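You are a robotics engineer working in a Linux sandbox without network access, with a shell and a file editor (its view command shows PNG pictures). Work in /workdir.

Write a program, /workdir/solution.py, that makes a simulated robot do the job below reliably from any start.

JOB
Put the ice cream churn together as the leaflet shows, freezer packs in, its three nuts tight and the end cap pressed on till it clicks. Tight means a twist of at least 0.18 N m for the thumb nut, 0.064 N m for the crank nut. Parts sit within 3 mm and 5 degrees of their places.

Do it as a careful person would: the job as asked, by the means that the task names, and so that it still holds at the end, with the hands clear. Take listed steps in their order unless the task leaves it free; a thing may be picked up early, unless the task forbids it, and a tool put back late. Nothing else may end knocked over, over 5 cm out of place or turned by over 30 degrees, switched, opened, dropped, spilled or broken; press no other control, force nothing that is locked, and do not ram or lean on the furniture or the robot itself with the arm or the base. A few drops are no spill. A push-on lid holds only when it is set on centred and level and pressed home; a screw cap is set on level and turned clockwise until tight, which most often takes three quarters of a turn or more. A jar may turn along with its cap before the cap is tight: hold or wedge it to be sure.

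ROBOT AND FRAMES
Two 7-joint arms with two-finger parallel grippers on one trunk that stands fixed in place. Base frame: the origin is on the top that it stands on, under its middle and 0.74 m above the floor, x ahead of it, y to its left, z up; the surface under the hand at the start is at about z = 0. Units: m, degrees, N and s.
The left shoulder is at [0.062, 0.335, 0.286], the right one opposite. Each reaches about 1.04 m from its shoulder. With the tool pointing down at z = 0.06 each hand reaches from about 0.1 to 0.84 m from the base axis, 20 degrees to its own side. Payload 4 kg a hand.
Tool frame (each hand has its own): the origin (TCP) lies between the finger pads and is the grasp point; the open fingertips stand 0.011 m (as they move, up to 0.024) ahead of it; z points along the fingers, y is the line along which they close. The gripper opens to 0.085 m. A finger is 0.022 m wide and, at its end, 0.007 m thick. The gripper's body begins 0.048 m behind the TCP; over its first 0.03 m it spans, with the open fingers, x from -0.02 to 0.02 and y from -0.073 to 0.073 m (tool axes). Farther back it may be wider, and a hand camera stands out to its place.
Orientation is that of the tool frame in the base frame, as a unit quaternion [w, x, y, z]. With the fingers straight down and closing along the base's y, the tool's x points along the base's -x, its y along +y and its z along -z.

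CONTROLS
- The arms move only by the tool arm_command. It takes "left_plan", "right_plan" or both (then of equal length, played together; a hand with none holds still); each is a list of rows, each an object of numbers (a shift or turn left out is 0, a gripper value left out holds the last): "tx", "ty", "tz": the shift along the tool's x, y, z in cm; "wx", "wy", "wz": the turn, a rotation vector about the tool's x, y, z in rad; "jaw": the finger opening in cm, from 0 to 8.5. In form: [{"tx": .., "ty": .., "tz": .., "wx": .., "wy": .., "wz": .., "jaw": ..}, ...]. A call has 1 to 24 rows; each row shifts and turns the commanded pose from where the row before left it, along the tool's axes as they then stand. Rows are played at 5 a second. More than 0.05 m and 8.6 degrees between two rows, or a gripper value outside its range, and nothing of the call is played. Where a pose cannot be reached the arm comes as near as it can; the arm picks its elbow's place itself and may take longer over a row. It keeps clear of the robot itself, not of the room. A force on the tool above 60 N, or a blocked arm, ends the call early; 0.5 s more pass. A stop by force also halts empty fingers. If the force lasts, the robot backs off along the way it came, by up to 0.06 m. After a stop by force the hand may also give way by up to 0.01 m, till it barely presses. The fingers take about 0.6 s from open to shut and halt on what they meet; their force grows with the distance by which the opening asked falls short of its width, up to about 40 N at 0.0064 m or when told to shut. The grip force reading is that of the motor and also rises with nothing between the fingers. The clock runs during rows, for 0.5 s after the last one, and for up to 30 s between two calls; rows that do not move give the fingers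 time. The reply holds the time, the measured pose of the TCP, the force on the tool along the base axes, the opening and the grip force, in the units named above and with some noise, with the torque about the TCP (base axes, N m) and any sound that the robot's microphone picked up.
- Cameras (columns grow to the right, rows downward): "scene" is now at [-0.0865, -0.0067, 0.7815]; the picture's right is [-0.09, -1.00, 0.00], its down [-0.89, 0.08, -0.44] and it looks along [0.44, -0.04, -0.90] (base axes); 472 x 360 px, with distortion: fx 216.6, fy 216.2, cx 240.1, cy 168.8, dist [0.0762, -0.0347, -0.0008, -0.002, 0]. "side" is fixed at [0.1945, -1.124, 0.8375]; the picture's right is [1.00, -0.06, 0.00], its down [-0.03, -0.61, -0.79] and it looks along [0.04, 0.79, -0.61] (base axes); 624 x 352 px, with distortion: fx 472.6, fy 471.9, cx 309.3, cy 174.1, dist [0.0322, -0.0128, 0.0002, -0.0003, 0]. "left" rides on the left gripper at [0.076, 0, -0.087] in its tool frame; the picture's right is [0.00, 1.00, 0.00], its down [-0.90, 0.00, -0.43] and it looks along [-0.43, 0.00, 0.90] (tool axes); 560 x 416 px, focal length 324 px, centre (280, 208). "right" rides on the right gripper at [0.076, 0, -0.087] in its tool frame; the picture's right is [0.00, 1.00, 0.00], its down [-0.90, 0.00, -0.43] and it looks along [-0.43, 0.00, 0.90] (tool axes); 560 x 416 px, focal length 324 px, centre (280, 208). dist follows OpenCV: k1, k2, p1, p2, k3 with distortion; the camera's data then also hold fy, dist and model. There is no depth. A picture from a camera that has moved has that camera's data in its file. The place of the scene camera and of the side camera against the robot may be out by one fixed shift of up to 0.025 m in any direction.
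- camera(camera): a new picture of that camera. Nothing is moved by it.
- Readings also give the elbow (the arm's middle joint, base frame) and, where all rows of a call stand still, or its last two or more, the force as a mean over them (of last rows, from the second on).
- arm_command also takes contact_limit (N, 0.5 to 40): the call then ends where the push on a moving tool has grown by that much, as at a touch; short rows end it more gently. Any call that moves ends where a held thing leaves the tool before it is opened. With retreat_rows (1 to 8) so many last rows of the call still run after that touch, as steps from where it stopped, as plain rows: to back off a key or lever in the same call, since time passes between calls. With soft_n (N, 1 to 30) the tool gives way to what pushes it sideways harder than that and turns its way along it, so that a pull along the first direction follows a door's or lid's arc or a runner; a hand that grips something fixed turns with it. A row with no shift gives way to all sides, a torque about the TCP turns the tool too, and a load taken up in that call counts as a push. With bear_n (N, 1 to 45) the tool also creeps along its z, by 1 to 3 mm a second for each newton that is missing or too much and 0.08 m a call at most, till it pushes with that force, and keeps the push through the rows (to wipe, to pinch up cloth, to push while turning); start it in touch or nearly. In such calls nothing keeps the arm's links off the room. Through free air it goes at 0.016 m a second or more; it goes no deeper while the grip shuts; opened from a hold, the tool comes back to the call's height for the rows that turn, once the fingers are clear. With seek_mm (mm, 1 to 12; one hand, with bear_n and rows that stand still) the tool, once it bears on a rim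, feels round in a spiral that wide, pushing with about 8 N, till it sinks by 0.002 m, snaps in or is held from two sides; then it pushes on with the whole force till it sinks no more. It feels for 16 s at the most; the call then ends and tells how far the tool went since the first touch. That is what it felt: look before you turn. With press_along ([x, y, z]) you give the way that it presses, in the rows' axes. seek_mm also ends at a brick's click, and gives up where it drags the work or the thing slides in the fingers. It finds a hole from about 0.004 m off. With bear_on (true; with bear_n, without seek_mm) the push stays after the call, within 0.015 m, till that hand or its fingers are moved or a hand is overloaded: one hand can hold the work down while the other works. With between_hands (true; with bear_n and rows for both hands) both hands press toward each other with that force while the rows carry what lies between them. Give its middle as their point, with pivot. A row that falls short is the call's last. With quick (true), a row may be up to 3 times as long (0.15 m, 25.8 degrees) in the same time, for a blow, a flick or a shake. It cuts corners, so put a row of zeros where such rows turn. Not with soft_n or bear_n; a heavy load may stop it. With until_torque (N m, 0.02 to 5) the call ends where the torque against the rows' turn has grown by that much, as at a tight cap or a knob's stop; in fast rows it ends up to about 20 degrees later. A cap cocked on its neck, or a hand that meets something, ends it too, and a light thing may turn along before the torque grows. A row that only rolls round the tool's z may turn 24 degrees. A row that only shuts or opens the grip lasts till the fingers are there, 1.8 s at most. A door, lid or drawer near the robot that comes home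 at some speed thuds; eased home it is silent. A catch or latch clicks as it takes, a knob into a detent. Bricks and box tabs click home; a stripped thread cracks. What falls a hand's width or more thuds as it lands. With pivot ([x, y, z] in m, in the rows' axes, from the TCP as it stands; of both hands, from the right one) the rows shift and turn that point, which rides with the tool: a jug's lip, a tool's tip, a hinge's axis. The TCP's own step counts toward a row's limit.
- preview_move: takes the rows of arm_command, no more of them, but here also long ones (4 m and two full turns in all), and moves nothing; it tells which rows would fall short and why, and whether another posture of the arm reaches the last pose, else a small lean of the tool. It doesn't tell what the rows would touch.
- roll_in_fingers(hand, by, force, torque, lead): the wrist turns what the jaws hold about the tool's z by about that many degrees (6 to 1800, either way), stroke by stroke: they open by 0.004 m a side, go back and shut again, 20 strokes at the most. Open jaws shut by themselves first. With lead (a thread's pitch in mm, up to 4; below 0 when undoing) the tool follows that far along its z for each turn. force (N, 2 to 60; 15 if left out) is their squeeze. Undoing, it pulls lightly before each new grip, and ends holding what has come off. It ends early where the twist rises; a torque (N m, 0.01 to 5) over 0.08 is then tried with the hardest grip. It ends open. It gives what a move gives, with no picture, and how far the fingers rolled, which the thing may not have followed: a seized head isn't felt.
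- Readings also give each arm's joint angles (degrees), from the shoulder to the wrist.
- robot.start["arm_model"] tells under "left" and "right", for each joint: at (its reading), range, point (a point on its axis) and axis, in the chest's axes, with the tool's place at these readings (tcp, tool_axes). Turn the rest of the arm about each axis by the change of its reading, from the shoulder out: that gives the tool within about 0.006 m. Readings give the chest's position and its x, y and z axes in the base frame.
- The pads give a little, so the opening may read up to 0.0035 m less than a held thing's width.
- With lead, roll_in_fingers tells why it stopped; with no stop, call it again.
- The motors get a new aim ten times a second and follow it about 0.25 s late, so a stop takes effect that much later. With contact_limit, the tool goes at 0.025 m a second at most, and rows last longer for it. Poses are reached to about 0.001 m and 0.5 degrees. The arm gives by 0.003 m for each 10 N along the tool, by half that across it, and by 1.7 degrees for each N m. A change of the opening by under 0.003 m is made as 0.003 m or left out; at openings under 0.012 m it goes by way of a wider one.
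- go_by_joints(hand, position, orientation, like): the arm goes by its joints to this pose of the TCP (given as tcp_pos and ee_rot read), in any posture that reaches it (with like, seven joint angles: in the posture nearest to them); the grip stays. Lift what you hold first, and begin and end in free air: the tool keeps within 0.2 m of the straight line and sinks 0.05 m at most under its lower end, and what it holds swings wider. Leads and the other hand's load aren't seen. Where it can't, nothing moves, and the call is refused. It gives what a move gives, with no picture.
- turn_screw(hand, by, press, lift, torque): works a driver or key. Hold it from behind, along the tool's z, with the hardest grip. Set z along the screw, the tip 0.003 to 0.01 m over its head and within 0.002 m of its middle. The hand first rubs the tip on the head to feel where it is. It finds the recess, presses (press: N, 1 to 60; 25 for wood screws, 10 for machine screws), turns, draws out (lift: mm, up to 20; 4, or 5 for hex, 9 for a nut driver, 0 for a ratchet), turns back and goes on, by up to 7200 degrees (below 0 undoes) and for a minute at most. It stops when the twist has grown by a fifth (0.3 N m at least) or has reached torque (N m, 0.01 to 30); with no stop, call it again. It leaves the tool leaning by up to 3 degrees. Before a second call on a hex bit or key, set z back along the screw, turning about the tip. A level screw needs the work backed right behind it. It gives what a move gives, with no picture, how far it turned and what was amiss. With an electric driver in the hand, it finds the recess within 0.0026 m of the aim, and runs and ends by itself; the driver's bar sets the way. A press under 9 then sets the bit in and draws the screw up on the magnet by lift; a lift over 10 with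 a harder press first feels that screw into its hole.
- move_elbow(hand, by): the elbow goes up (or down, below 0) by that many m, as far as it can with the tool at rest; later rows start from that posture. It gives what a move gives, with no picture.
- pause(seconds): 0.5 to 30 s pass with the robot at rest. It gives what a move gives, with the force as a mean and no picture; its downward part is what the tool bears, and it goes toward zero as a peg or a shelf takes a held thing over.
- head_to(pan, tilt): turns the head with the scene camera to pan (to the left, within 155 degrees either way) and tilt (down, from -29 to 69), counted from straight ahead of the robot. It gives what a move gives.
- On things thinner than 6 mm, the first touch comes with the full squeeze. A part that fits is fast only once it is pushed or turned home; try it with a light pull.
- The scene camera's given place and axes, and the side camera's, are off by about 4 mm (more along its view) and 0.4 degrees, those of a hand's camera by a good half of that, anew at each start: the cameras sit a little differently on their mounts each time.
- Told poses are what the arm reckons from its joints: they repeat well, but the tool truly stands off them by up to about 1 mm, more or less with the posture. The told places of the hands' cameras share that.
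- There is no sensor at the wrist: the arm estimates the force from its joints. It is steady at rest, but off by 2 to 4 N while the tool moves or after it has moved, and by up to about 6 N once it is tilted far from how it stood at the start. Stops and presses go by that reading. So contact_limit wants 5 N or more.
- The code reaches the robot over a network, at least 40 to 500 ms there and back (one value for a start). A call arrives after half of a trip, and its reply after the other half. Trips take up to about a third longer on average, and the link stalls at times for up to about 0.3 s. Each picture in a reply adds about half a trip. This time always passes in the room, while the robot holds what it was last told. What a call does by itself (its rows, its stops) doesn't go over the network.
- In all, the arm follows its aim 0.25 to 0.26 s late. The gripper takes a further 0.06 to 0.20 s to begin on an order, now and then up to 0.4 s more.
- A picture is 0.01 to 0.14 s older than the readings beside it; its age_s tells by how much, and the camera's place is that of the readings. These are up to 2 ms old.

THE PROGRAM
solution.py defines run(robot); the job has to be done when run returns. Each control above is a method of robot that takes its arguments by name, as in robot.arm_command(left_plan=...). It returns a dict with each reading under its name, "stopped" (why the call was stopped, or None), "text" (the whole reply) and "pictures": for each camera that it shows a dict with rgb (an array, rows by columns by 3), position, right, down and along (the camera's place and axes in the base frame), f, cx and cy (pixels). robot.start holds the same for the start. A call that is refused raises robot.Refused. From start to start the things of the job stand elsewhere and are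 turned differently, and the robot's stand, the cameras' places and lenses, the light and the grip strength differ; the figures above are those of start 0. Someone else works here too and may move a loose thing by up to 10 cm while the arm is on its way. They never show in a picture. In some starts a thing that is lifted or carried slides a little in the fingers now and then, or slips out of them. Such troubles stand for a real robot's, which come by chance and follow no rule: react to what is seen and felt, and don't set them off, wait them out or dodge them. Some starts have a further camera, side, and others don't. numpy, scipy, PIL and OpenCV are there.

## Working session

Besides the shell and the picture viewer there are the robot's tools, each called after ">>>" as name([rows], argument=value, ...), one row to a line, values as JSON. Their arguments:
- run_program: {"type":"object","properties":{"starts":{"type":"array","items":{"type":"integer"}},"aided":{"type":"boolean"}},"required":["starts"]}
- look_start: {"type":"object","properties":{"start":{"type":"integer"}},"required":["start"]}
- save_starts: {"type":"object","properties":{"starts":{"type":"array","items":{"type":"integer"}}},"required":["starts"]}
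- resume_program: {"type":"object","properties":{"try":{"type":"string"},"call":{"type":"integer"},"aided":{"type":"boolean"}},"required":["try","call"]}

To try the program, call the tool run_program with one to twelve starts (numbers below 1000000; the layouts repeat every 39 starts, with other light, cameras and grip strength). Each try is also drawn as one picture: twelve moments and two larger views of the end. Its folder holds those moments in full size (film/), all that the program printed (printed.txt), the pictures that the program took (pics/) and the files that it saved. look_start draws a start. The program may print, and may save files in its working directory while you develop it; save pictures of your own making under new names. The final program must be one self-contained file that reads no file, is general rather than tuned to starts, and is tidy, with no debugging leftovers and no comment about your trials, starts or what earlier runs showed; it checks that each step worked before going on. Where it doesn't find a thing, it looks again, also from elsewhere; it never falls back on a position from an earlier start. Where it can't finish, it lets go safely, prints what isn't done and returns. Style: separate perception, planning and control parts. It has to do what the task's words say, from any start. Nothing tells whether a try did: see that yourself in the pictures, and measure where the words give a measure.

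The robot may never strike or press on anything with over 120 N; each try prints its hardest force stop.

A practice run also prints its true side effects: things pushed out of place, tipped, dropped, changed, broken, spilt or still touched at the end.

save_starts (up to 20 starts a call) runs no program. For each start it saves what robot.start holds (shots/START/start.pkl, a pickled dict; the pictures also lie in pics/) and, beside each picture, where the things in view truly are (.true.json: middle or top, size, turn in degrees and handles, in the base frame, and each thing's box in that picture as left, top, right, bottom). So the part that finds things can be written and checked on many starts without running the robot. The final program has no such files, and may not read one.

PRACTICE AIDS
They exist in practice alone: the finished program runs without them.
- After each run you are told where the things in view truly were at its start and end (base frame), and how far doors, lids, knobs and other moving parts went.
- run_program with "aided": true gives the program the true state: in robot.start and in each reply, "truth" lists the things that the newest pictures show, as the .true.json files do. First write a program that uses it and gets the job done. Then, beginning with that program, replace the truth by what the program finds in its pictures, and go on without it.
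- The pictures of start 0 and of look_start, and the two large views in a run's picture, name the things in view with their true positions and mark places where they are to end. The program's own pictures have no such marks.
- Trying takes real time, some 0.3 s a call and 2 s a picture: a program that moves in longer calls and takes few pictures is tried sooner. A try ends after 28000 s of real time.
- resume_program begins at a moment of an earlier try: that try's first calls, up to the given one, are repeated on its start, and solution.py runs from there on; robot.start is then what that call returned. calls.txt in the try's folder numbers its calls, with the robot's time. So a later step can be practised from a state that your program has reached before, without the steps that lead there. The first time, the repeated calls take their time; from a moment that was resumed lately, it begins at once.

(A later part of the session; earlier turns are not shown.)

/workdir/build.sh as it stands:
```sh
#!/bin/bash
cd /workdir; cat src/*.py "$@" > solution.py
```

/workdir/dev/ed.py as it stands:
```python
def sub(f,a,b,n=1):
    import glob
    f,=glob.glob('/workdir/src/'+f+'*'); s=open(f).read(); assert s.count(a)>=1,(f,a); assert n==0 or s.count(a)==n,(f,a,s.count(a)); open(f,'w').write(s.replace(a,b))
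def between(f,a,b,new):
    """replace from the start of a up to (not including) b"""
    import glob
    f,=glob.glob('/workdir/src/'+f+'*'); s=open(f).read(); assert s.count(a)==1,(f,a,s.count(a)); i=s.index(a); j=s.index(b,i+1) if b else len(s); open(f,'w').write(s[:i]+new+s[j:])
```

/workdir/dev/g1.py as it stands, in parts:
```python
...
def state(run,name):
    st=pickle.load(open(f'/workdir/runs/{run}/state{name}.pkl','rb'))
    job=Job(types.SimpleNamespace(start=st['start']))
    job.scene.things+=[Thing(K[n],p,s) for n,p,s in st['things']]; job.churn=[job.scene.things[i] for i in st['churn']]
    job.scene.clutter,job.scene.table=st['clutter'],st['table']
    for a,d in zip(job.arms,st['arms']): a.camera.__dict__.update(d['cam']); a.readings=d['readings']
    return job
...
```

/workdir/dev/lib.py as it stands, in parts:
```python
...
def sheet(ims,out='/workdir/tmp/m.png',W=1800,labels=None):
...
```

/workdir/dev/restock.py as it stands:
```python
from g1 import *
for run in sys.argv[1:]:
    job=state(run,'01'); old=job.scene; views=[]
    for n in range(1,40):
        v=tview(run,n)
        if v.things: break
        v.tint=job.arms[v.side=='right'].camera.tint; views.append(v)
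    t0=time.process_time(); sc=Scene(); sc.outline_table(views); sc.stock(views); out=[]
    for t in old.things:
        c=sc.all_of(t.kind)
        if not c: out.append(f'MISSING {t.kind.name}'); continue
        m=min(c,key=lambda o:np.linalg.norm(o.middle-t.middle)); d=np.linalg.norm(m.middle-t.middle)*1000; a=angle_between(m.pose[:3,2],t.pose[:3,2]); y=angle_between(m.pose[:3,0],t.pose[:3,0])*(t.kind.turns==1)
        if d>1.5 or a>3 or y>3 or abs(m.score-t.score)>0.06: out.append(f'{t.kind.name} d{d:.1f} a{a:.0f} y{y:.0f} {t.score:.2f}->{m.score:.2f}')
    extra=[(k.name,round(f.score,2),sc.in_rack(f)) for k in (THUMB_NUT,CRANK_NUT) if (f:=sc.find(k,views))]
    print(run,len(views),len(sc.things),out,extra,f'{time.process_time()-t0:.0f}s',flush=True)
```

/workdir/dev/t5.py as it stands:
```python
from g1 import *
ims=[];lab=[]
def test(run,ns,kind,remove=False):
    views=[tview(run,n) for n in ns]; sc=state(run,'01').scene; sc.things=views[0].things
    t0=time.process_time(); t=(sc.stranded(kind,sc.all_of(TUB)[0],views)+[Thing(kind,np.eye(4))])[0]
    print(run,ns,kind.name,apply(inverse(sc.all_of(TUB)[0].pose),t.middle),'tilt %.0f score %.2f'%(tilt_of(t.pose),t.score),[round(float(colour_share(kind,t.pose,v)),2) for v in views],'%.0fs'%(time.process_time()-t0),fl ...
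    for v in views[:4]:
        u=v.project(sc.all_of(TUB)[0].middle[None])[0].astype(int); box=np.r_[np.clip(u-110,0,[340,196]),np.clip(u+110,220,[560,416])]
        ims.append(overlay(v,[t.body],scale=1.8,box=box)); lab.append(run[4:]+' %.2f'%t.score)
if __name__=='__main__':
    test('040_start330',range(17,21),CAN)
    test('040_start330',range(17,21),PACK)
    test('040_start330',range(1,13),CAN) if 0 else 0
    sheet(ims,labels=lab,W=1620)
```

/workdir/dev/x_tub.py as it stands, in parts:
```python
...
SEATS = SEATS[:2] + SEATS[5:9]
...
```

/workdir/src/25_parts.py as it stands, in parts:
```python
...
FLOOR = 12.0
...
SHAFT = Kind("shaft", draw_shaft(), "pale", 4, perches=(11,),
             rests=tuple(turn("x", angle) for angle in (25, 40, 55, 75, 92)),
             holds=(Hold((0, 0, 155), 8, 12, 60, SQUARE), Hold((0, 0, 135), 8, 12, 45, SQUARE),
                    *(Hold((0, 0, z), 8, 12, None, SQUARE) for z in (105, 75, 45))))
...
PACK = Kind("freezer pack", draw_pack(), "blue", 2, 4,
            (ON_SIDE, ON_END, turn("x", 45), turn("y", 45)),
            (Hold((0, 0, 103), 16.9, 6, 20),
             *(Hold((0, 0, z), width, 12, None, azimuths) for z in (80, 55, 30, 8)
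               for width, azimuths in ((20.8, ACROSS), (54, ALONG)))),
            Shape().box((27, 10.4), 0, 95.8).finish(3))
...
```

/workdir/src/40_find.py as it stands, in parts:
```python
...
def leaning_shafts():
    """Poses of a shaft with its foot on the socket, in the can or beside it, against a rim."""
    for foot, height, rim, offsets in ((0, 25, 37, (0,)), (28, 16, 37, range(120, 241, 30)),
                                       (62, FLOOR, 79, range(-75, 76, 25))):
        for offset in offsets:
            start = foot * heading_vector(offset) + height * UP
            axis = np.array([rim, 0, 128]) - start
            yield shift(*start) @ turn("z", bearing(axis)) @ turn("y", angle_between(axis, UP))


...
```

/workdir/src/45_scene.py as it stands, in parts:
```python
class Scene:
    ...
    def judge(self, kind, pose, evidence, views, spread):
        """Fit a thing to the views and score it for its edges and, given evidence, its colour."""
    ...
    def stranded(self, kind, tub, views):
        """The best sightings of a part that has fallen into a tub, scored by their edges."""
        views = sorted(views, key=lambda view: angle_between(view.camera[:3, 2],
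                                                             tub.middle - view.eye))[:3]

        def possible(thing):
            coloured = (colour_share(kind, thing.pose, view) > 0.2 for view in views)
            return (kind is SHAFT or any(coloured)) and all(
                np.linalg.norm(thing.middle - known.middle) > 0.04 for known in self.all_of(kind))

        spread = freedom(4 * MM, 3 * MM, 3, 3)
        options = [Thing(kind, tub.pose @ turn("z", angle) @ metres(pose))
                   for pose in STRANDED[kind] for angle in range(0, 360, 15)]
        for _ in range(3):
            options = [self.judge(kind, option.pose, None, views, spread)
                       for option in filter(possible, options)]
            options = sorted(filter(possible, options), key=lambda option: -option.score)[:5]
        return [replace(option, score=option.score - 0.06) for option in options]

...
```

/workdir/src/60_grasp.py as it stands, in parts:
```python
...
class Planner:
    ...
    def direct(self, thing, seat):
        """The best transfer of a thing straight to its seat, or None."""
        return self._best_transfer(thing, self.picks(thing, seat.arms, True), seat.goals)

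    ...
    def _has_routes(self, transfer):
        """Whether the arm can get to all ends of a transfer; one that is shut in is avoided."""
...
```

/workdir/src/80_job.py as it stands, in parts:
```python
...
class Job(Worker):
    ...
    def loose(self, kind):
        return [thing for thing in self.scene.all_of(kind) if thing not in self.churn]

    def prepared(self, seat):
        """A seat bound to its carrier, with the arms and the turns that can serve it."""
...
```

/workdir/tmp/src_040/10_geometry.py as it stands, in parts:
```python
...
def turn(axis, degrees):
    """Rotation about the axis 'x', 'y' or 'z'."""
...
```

```bash
cd /workdir/dev; export OMP_NUM_THREADS=1 OPENBLAS_NUM_THREADS=1
cat > t5b.py <<'E'
from t5 import *
test('041_start305',range(24,28),SHAFT)
test('041_start305',range(56,58),SHAFT)
test('041_start305',range(58,62),SHAFT)
sheet(ims,labels=lab,W=1620)
E
python t5b.py; cd ..; for r in 300 330; do sed -n '/DROP freezer/,+32p' runs/041_start$r/log.txt | head -42| cut -c1-170; echo; done
```

```text
041_start305 range(24, 28) shaft [ 0.0311 -0.0187  0.1067] tilt 12 score 0.44 [0.55, 0.37, 0.57, 0.73] 7s
041_start305 range(56, 58) shaft [ 0.0114 -0.0768  0.0957] tilt 2 score 0.34 [0.0, 0.0] 4s
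041_start305 range(58, 62) shaft [ 0.0306 -0.0186  0.1088] tilt 12 score 0.48 [0.55, 0.4, 0.55, 0.78] 7s
  DROP freezer pack [-3.8 -3.3 0.0] 0.087
  TROUBLE 180 v46 let fall
    refit v47 tub [-0.1 -0.2 -0.0][0.0 0.0 -0.1] sup 0.767 355
    refit v47 can [0.0 0.0 0.0][0.0 0.0 0.0] sup 0 0
    refit v47 shaft [0.0 -0.0 0.0][-0.0 0.0 0.4] sup 0.688 111
  measure v47 freezer pack [-0.8 0.7 -0.2][-0.3 2.0 1.8] sup 0.361 120
  found v49 freezer pack [252.3 308.1 78.0] tilt 17.8 0.635
== step 4 freezer pack call 189 t 407 real 472 rss 228
  plan left [252.3 308.1 78.0] pitch -20 hold 0 cost 12.4 to [550.0 -240.0 -0.5] tilt 0 65.9s
  update v50 freezer pack False [0.0 0.0 0.0][0.0 0.0 0.0] tilt 17.8 score 0.635
  update v51 freezer pack True [1.2 3.2 -0.7][1.7 -0.3 -0.2] tilt 16.7 score 0.628
  plan left [253.2 309.7 77.6] pitch -20 hold 0 cost 12.1 to [550.0 -240.0 -0.5] tilt 0 16.0s
  close left w 16.8
  grip 199 w 16.8 [0.4 0.3 0.3][0.1 -0.2 -0.3]
  inhand v52 [-0.5 0.1 1.5][0.2 -0.2 -0.2] sup 0.653 422
  plan right [550.0 -240.0 54.8] pitch 10 hold 0 cost 3.79 final 0.8s
  update v53 freezer pack True [-3.3 -0.6 0.0][0.0 0.0 -0.6] tilt 0.000413 score 0.569
  plan right [546.7 -240.6 54.8] pitch 10 hold 0 cost 3.06 final 0.6s
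  close right w 16.8
  grip 216 w 16.8 [0.5 -0.1 0.0][-0.2 -0.3 0.0]
  # 217 arm_ r {} F [0.1 -2.0 -1.0]  stopped in row 3 (right hand): the held thing left the tool; the commanded pose is now the measured one
  TROUBLE 217 v53 the freezer pack slipped out of the fingers
  found v57 freezer pack [583.4 -300.7 26.7] tilt 89.8 0.745
== step 4 freezer pack call 227 t 526 real 669 rss 228
  plan left [309.6 549.2 62.8] pitch -10 hold 0 cost 4.67 final 2.3s
  update v58 freezer pack True [-0.3 0.4 -0.0][-0.0 0.0 -0.6] tilt 0.000478 score 0.692
  plan left [309.3 549.6 62.8] pitch -10 hold 0 cost 4.33 final 0.9s
  close left w 16.8
  grip 234 w 16.8 [0.3 0.3 -0.2][-0.1 -0.1 -0.1]
  # 235 arm_ l {} F [0.1 0.9 -2.3]  stopped in row 4 (left hand): the held thing left the tool; the commanded pose is now the measured one
  TROUBLE 235 v58 the freezer pack slipped out of the fingers
  found v62 freezer pack [312.3 553.6 62.8] tilt 0.000321 0.657
== step 4 freezer pack call 245 t 558 real 703 rss 228
  DROP freezer pack [8.4 -9.9 -0.0] 0.118
  TROUBLE 279 v67 let fall
  found v69 freezer pack [229.9 227.8 78.3] tilt 24 0.632
== step 5 freezer pack call 285 t 637 real 789 rss 234
  plan left [229.9 227.8 78.3] pitch -30 hold 0 cost 17.2 to [370.0 580.0 7.5] tilt 0 69.7s
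  update v70 freezer pack True [3.3 0.3 1.7][-0.2 -0.5 1.1] tilt 24.4 score 0.654
  update v71 freezer pack True [0.7 -0.1 -0.1][0.1 0.0 0.5] tilt 23.8 score 0.767
  plan left [230.4 227.4 78.3] pitch -30 hold 0 cost 16.2 to [370.0 580.0 7.5] tilt 0 9.0s
  close left w 16.8

  DROP freezer pack [4.4 -3.4 -0.0] 0.0491
  TROUBLE 126 v31 let fall
    refit v32 tub [0.4 0.1 -0.0][0.0 0.0 0.1] sup 0.662 313
    refit v32 can [0.0 0.0 0.0][0.0 0.0 0.0] sup 0 0
    refit v32 shaft [0.1 -0.2 -0.0][0.0 0.0 0.3] sup 0.652 123
  measure v32 freezer pack [-0.3 -0.2 -1.3][1.1 2.8 -1.0] sup 0.344 114
  found v34 freezer pack [246.9 -159.6 77.0] tilt 20.3 0.639
== step 4 freezer pack call 135 t 312 real 382 rss 207
  plan right [246.9 -159.6 77.0] pitch 0 hold 0 cost 9 to [130.0 -640.0 -0.5] tilt 0 136.5s
  update v35 freezer pack True [-0.2 -0.3 0.3][-0.2 0.3 0.4] tilt 20.3 score 0.619
  plan right [246.9 -159.8 77.3] pitch 0 hold 0 cost 9.18 to [130.0 -640.0 -0.5] tilt 0 20.5s
  close right w 16.6
  grip 142 w 16.6 [-0.6 -0.4 0.1][-0.0 0.3 0.4]
  inhand v36 [-0.7 0.1 1.7][0.2 -0.2 -0.7] sup 0.704 291
  # 149 arm_ r {'contact_limit': 7} F [0.6 1.4 1.3]  stopped in row 6 (right hand): the force on the tool changed by as much as was asked; the commanded pose now lies on 
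  plan right [130.0 -640.0 54.8] pitch 0 hold 0 cost 2.34 final 1.0s
  update v37 freezer pack True [-0.4 -1.4 0.0][0.0 -0.0 -0.7] tilt 0.000423 score 0.754
  plan right [129.6 -641.4 54.8] pitch 0 hold 0 cost 2.3 final 1.0s
  close right w 16.6
  grip 157 w 16.6 [0.6 0.2 -0.6][-0.1 -0.1 -0.1]
  # 158 arm_ r {} F [-0.6 0.3 0.1]  stopped in row 5 (right hand): the held thing left the tool; the commanded pose is now the measured one
  TROUBLE 158 v37 the freezer pack slipped out of the fingers
  found v41 freezer pack [69.9 -597.8 10.0] tilt 89.7 0.798
== step 4 freezer pack call 168 t 430 real 662 rss 209
  plan left [307.0 56.4 62.8] pitch 0 hold 0 cost 2.53 final 4.0s
  update v42 freezer pack True [-0.4 -0.7 0.0][-0.0 0.0 -0.7] tilt 0.000984 score 0.684
  plan left [306.6 55.7 62.8] pitch 0 hold 0 cost 1.51 final 1.0s
  close left w 16.6
  grip 177 w 16.6 [-0.0 0.1 0.6][-0.2 -0.2 -0.1]
  inhand v43 [1.0 0.0 -0.3][0.0 -0.1 -0.2] sup 0.662 267
    refit v43 tub [0.2 0.3 -0.0][-0.0 0.0 -0.1] sup 0.667 383
    refit v43 can [0.0 0.0 0.0][0.0 0.0 0.0] sup 0 3
    refit v43 shaft [0.0 0.0 0.0][0.0 0.0 0.0] sup 0 0
  DROP freezer pack [-9.4 -12.1 0.0] 0.0675
  TROUBLE 205 v46 let fall
  found v50 freezer pack [345.8 -148.0 76.9] tilt 26.6 0.541
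== step 5 freezer pack call 215 t 540 real 784 rss 211
  plan left [345.8 -148.0 76.9] pitch 10 hold 0 cost 10.2 to [550.0 260.0 -0.5] tilt 0 102.3s
  update v51 freezer pack True [2.3 1.6 -1.5][2.0 -1.2 0.2] tilt 24.3 score 0.48
  update v52 freezer pack True [-0.3 -0.8 -0.5][0.0 -0.1 -0.3] tilt 26.6 score 0.468
  plan left [345.6 -148.9 76.4] pitch 10 hold 0 cost 9.45 to [550.0 260.0 -0.5] tilt 0 24.3s
  close left w 16.6
```

View /workdir/tmp/m.png

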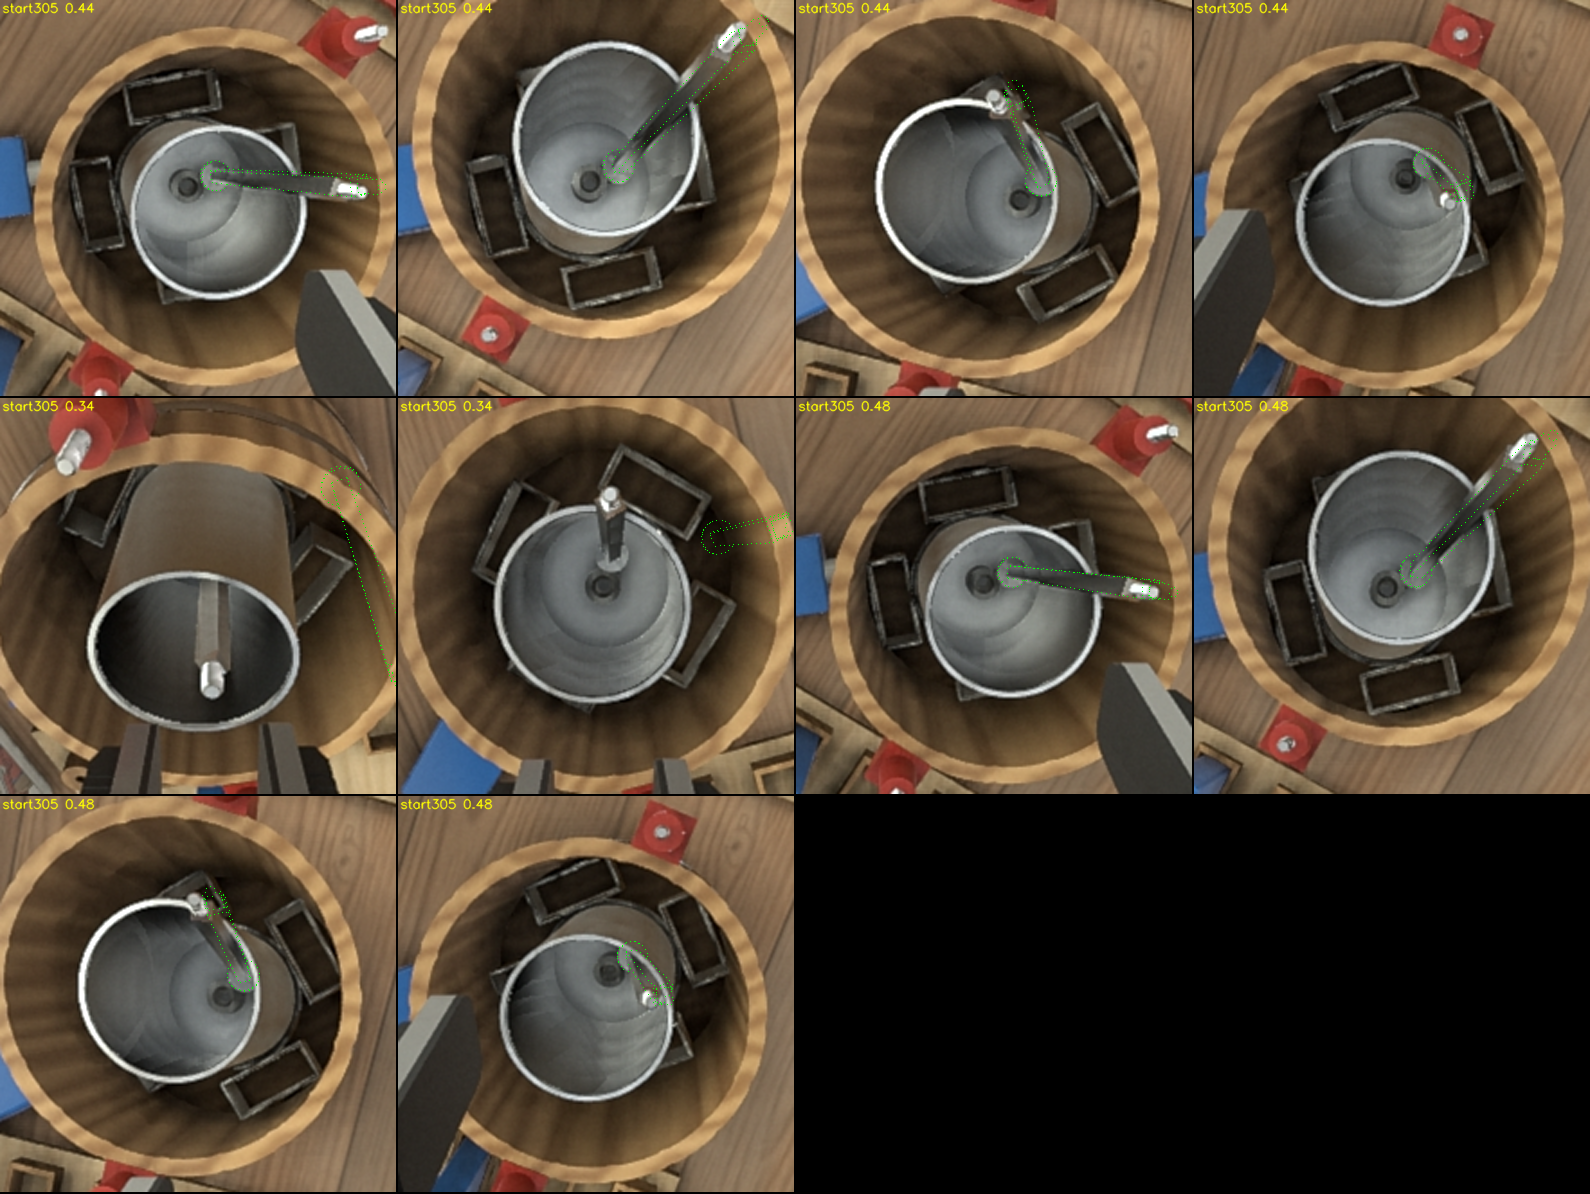

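```bash
cd /workdir/dev; export OMP_NUM_THREADS=1 OPENBLAS_NUM_THREADS=1
cat > e_.py <<'E'
from ed import *
sub('40','''    for foot, height, rim, offsets in ((0, 25, 37, (0,)), (28, 16, 37, range(120, 241, 30)),
                                       (62, FLOOR, 79, range(-75, 76, 25))):
''','''    for foot, height, rim, offsets in ((0, 25, 37, (0,)), (20, 16, 36, range(-90, 91, 45)),
                                       (28, 16, 37, range(120, 241, 30)),
                                       (62, FLOOR, 79, range(-75, 76, 25))):
''')
sub('45','''        for _ in range(3):
            options = [self.judge(kind, option.pose, None, views, spread)
                       for option in filter(possible, options)]
''','''        for spins in ((0,), range(0, 90, 18) if kind is SHAFT else (0,), (0,)):
            options = [self.judge(kind, option.pose @ turn("z", spin), None, views, spread)
                       for option in filter(possible, options) for spin in spins]
''')
E
python e_.py
cat > t5b.py <<'E'
from t5 import *
test('041_start305',range(24,28),SHAFT)
test('041_start305',range(56,58),SHAFT)
test('041_start305',range(58,60),SHAFT)
test('019_start88',range(19,23),SHAFT)
test('018_start39',range(17,21),SHAFT)
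sheet(ims,labels=lab,W=1620)
E
python t5b.py &
ls ../runs/041_start330/*.pkl | tr '\n' ' '
cat > t5d.py <<'E'
from g1 import *
job=state('041_start330','04r'); seat=job.prepared(SEATS[6]); P=job.planner
L=job.loose(PACK); print([a.side for a in seat.arms])
for t in L:
    t0=time.process_time(); d=P.direct(t,seat); print(t.middle,d and (d.pick.arm.side,d.cost,d.pick.cost),time.process_time()-t0, d and P._has_routes(d))
E
python t5d.py; wait
```

```text
../runs/041_start330/state01.pkl ../runs/041_start330/state02.pkl ../runs/041_start330/state02r.pkl ../runs/041_start330/state03.pkl ../runs/041_start330/state04.pkl ../runs/041_start330/state04r.pkl ../runs/041_start330/state04rr.pkl ../runs/041_start330/state05.pkl ../runs/041_start330/state05r.pkl ../runs/041_start330/state06.pkl ../runs/041_start330/state06r.pkl ../runs/041_start330/state06rr.pkl ../runs/041_start330/v001.pkl ../runs/041_start330/v002.pkl ../runs/041_start330/v003.pkl ../runs/041_start330/v004.pkl ../runs/041_start330/v005.pkl ../runs/041_start330/v006.pkl ../runs/041_start330/v007.pkl ../runs/041_start330/v008.pkl ../runs/041_start330/v009.pkl ../runs/041_start330/v010.pkl ../runs/041_start330/v011.pkl ../runs/041_start330/v012.pkl ../runs/041_start330/v013.pkl ../runs/041_start330/v014.pkl ../runs/041_start330/v015.pkl ../runs/041_start330/v016.pkl ../runs/041_start330/v017.pkl ../runs/041_start330/v018.pkl ../runs/041_start330/v019.pkl ../runs/041_start330/v020.pkl ../runs/041_start330/v021.pkl ../runs/041_start330/v022.pkl ../runs/041_start330/v023.pkl ../runs/041_start330/v024.pkl ../runs/041_start330/v025.pkl ../runs/041_start330/v026.pkl ../runs/041_start330/v027.pkl ../runs/041_start330/v028.pkl ../runs/041_start330/v029.pkl ../runs/041_start330/v030.pkl ../runs/041_start330/v031.pkl ../runs/041_start330/v032.pkl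 ../runs/041_start330/v033.pkl ../runs/041_start330/v034.pkl ../runs/041_start330/v035.pkl ../runs/041_start330/v036.pkl ../runs/041_start330/v037.pkl ../runs/041_start330/v038.pkl ../runs/041_start330/v039.pkl ../runs/041_start330/v040.pkl ../runs/041_start330/v041.pkl ../runs/041_start330/v042.pkl ../runs/041_start330/v043.pkl ../runs/041_start330/v044.pkl ../runs/041_start330/v045.pkl ../runs/041_start330/v046.pkl ../runs/041_start330/v047.pkl ../runs/041_start330/v048.pkl ../runs/041_start330/v049.pkl ../runs/041_start330/v050.pkl ../runs/041_start330/v051.pkl ../runs/041_start330/v052.pkl ../runs/041_start330/v053.pkl ../runs/041_start330/v054.pkl ../runs/041_start330/v055.pkl ../runs/041_start330/v056.pkl ../runs/041_start330/v057.pkl ../runs/041_start330/v058.pkl ../runs/041_start330/v059.pkl ../runs/041_start330/v060.pkl ../runs/041_start330/v061.pkl ../runs/041_start330/v062.pkl ../runs/041_start330/v063.pkl ../runs/041_start330/v064.pkl ../runs/041_start330/v065.pkl ../runs/041_start330/v066.pkl ../runs/041_start330/v067.pkl ../runs/041_start330/v068.pkl ../runs/041_start330/v069.pkl ../runs/041_start330/v070.pkl ../runs/041_start330/v071.pkl ../runs/041_start330/v072.pkl ../runs/041_start330/v073.pkl ../runs/041_start330/v074.pkl ../runs/041_start330/v075.pkl 041_start305 range(24, 28) shaft [ 0.0284 -0.0161  0.1065] tilt 9 score 0.65 [0.68, 0.49, 0.66, 0.83] 11s
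['left', 'right']
[0.307  0.0564 0.0628] None 4.320789695 None
[0.3141 0.2585 0.0628] None 3.5476569739999997 None
[0.1873 0.0606 0.0628] None 4.111713611000001 None
[ 0.2469 -0.1596  0.077 ] ('left', np.float64(13.343343687850005), np.float64(10.01201244464783)) 3.770730927999999 True
041_start305 range(56, 58) shaft [-0.0645 -0.0356  0.0879] tilt 38 score 0.40 [0.31, 0.26] 6s
041_start305 range(58, 60) shaft [ 0.0284 -0.0161  0.1067] tilt 9 score 0.67 [0.61, 0.54] 7s
019_start88 range(19, 23) shaft [-0.0222  0.019   0.1145] tilt 25 score 0.63 [0.54, 0.67, 0.55, 0.65] 10s
018_start39 range(17, 21) shaft [-0.0069 -0.0455  0.0982] tilt 10 score 0.41 [0.6, 0.18, 0.47, 0.26] 9s
```

View /workdir/tmp/m.png

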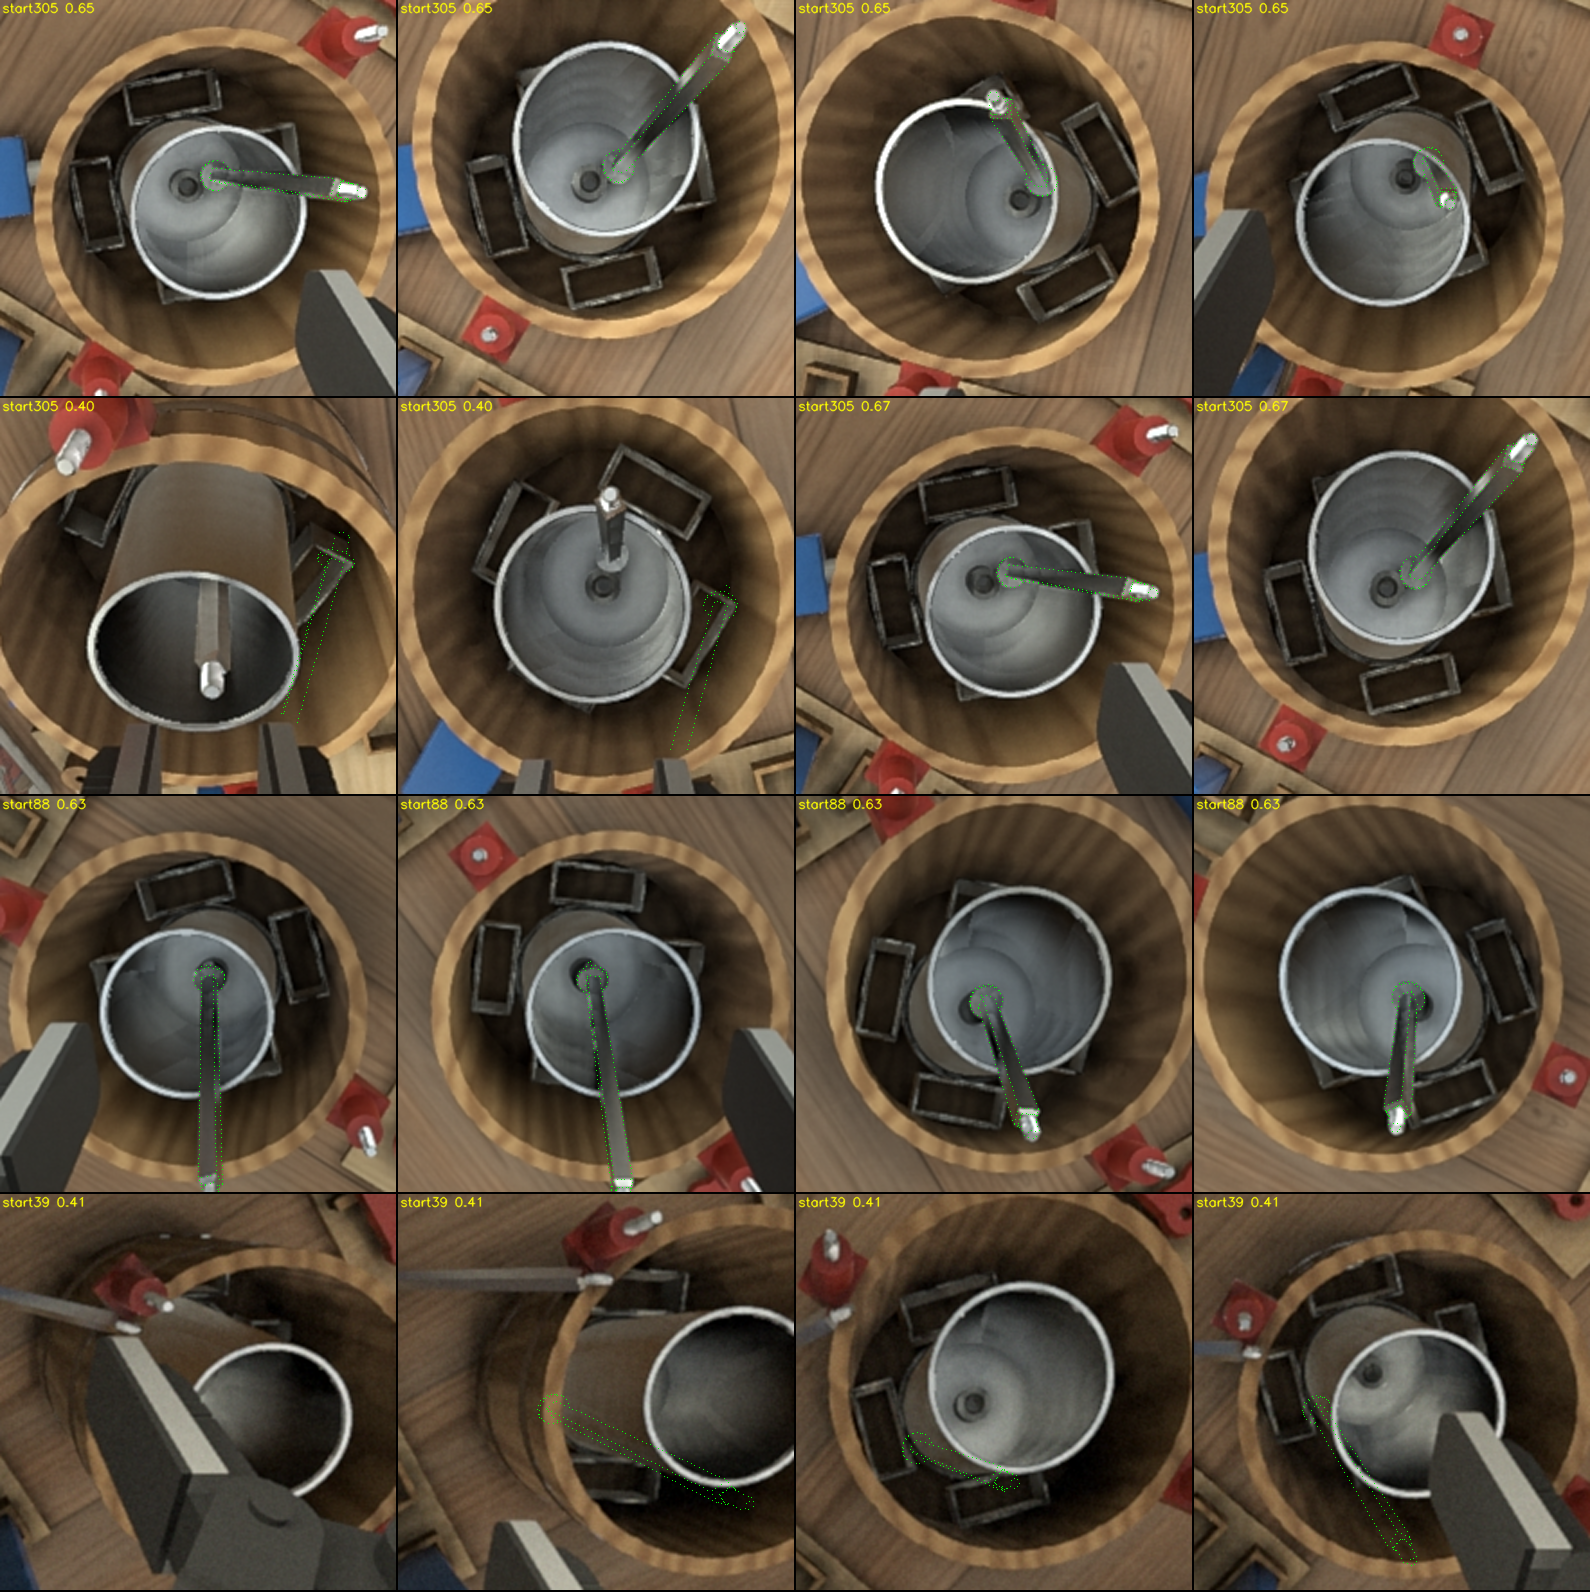

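```bash
cd /workdir/dev; export OMP_NUM_THREADS=1 OPENBLAS_NUM_THREADS=1
(python mock.py -n -s3 9 18 & python restock.py 040_start330 039_start315; wait) 2>&1 | cut -c1-200
cd ..; cp -r src tmp/src_042; ./build.sh; awk 'length>100' solution.py; python -m pyflakes solution.py 2>&1 | head; python -c "import solution" && wc -l solution.py; grep -n "print(\|open(\|pickle\|note(" solution.py
```

```text
040_start330 12 22 [] [] 26s
039_start315 12 22 [] [] 26s
fails 0 of 2 runs; cpu [42, 43]
python3.13: No module named pyflakes
2995 solution.py
2991:        print(f"Stopped, because {trouble}. Not fitted: {', '.join(undone)}.")
2995:        print(f"The hands are not clear, because {trouble}.")
```

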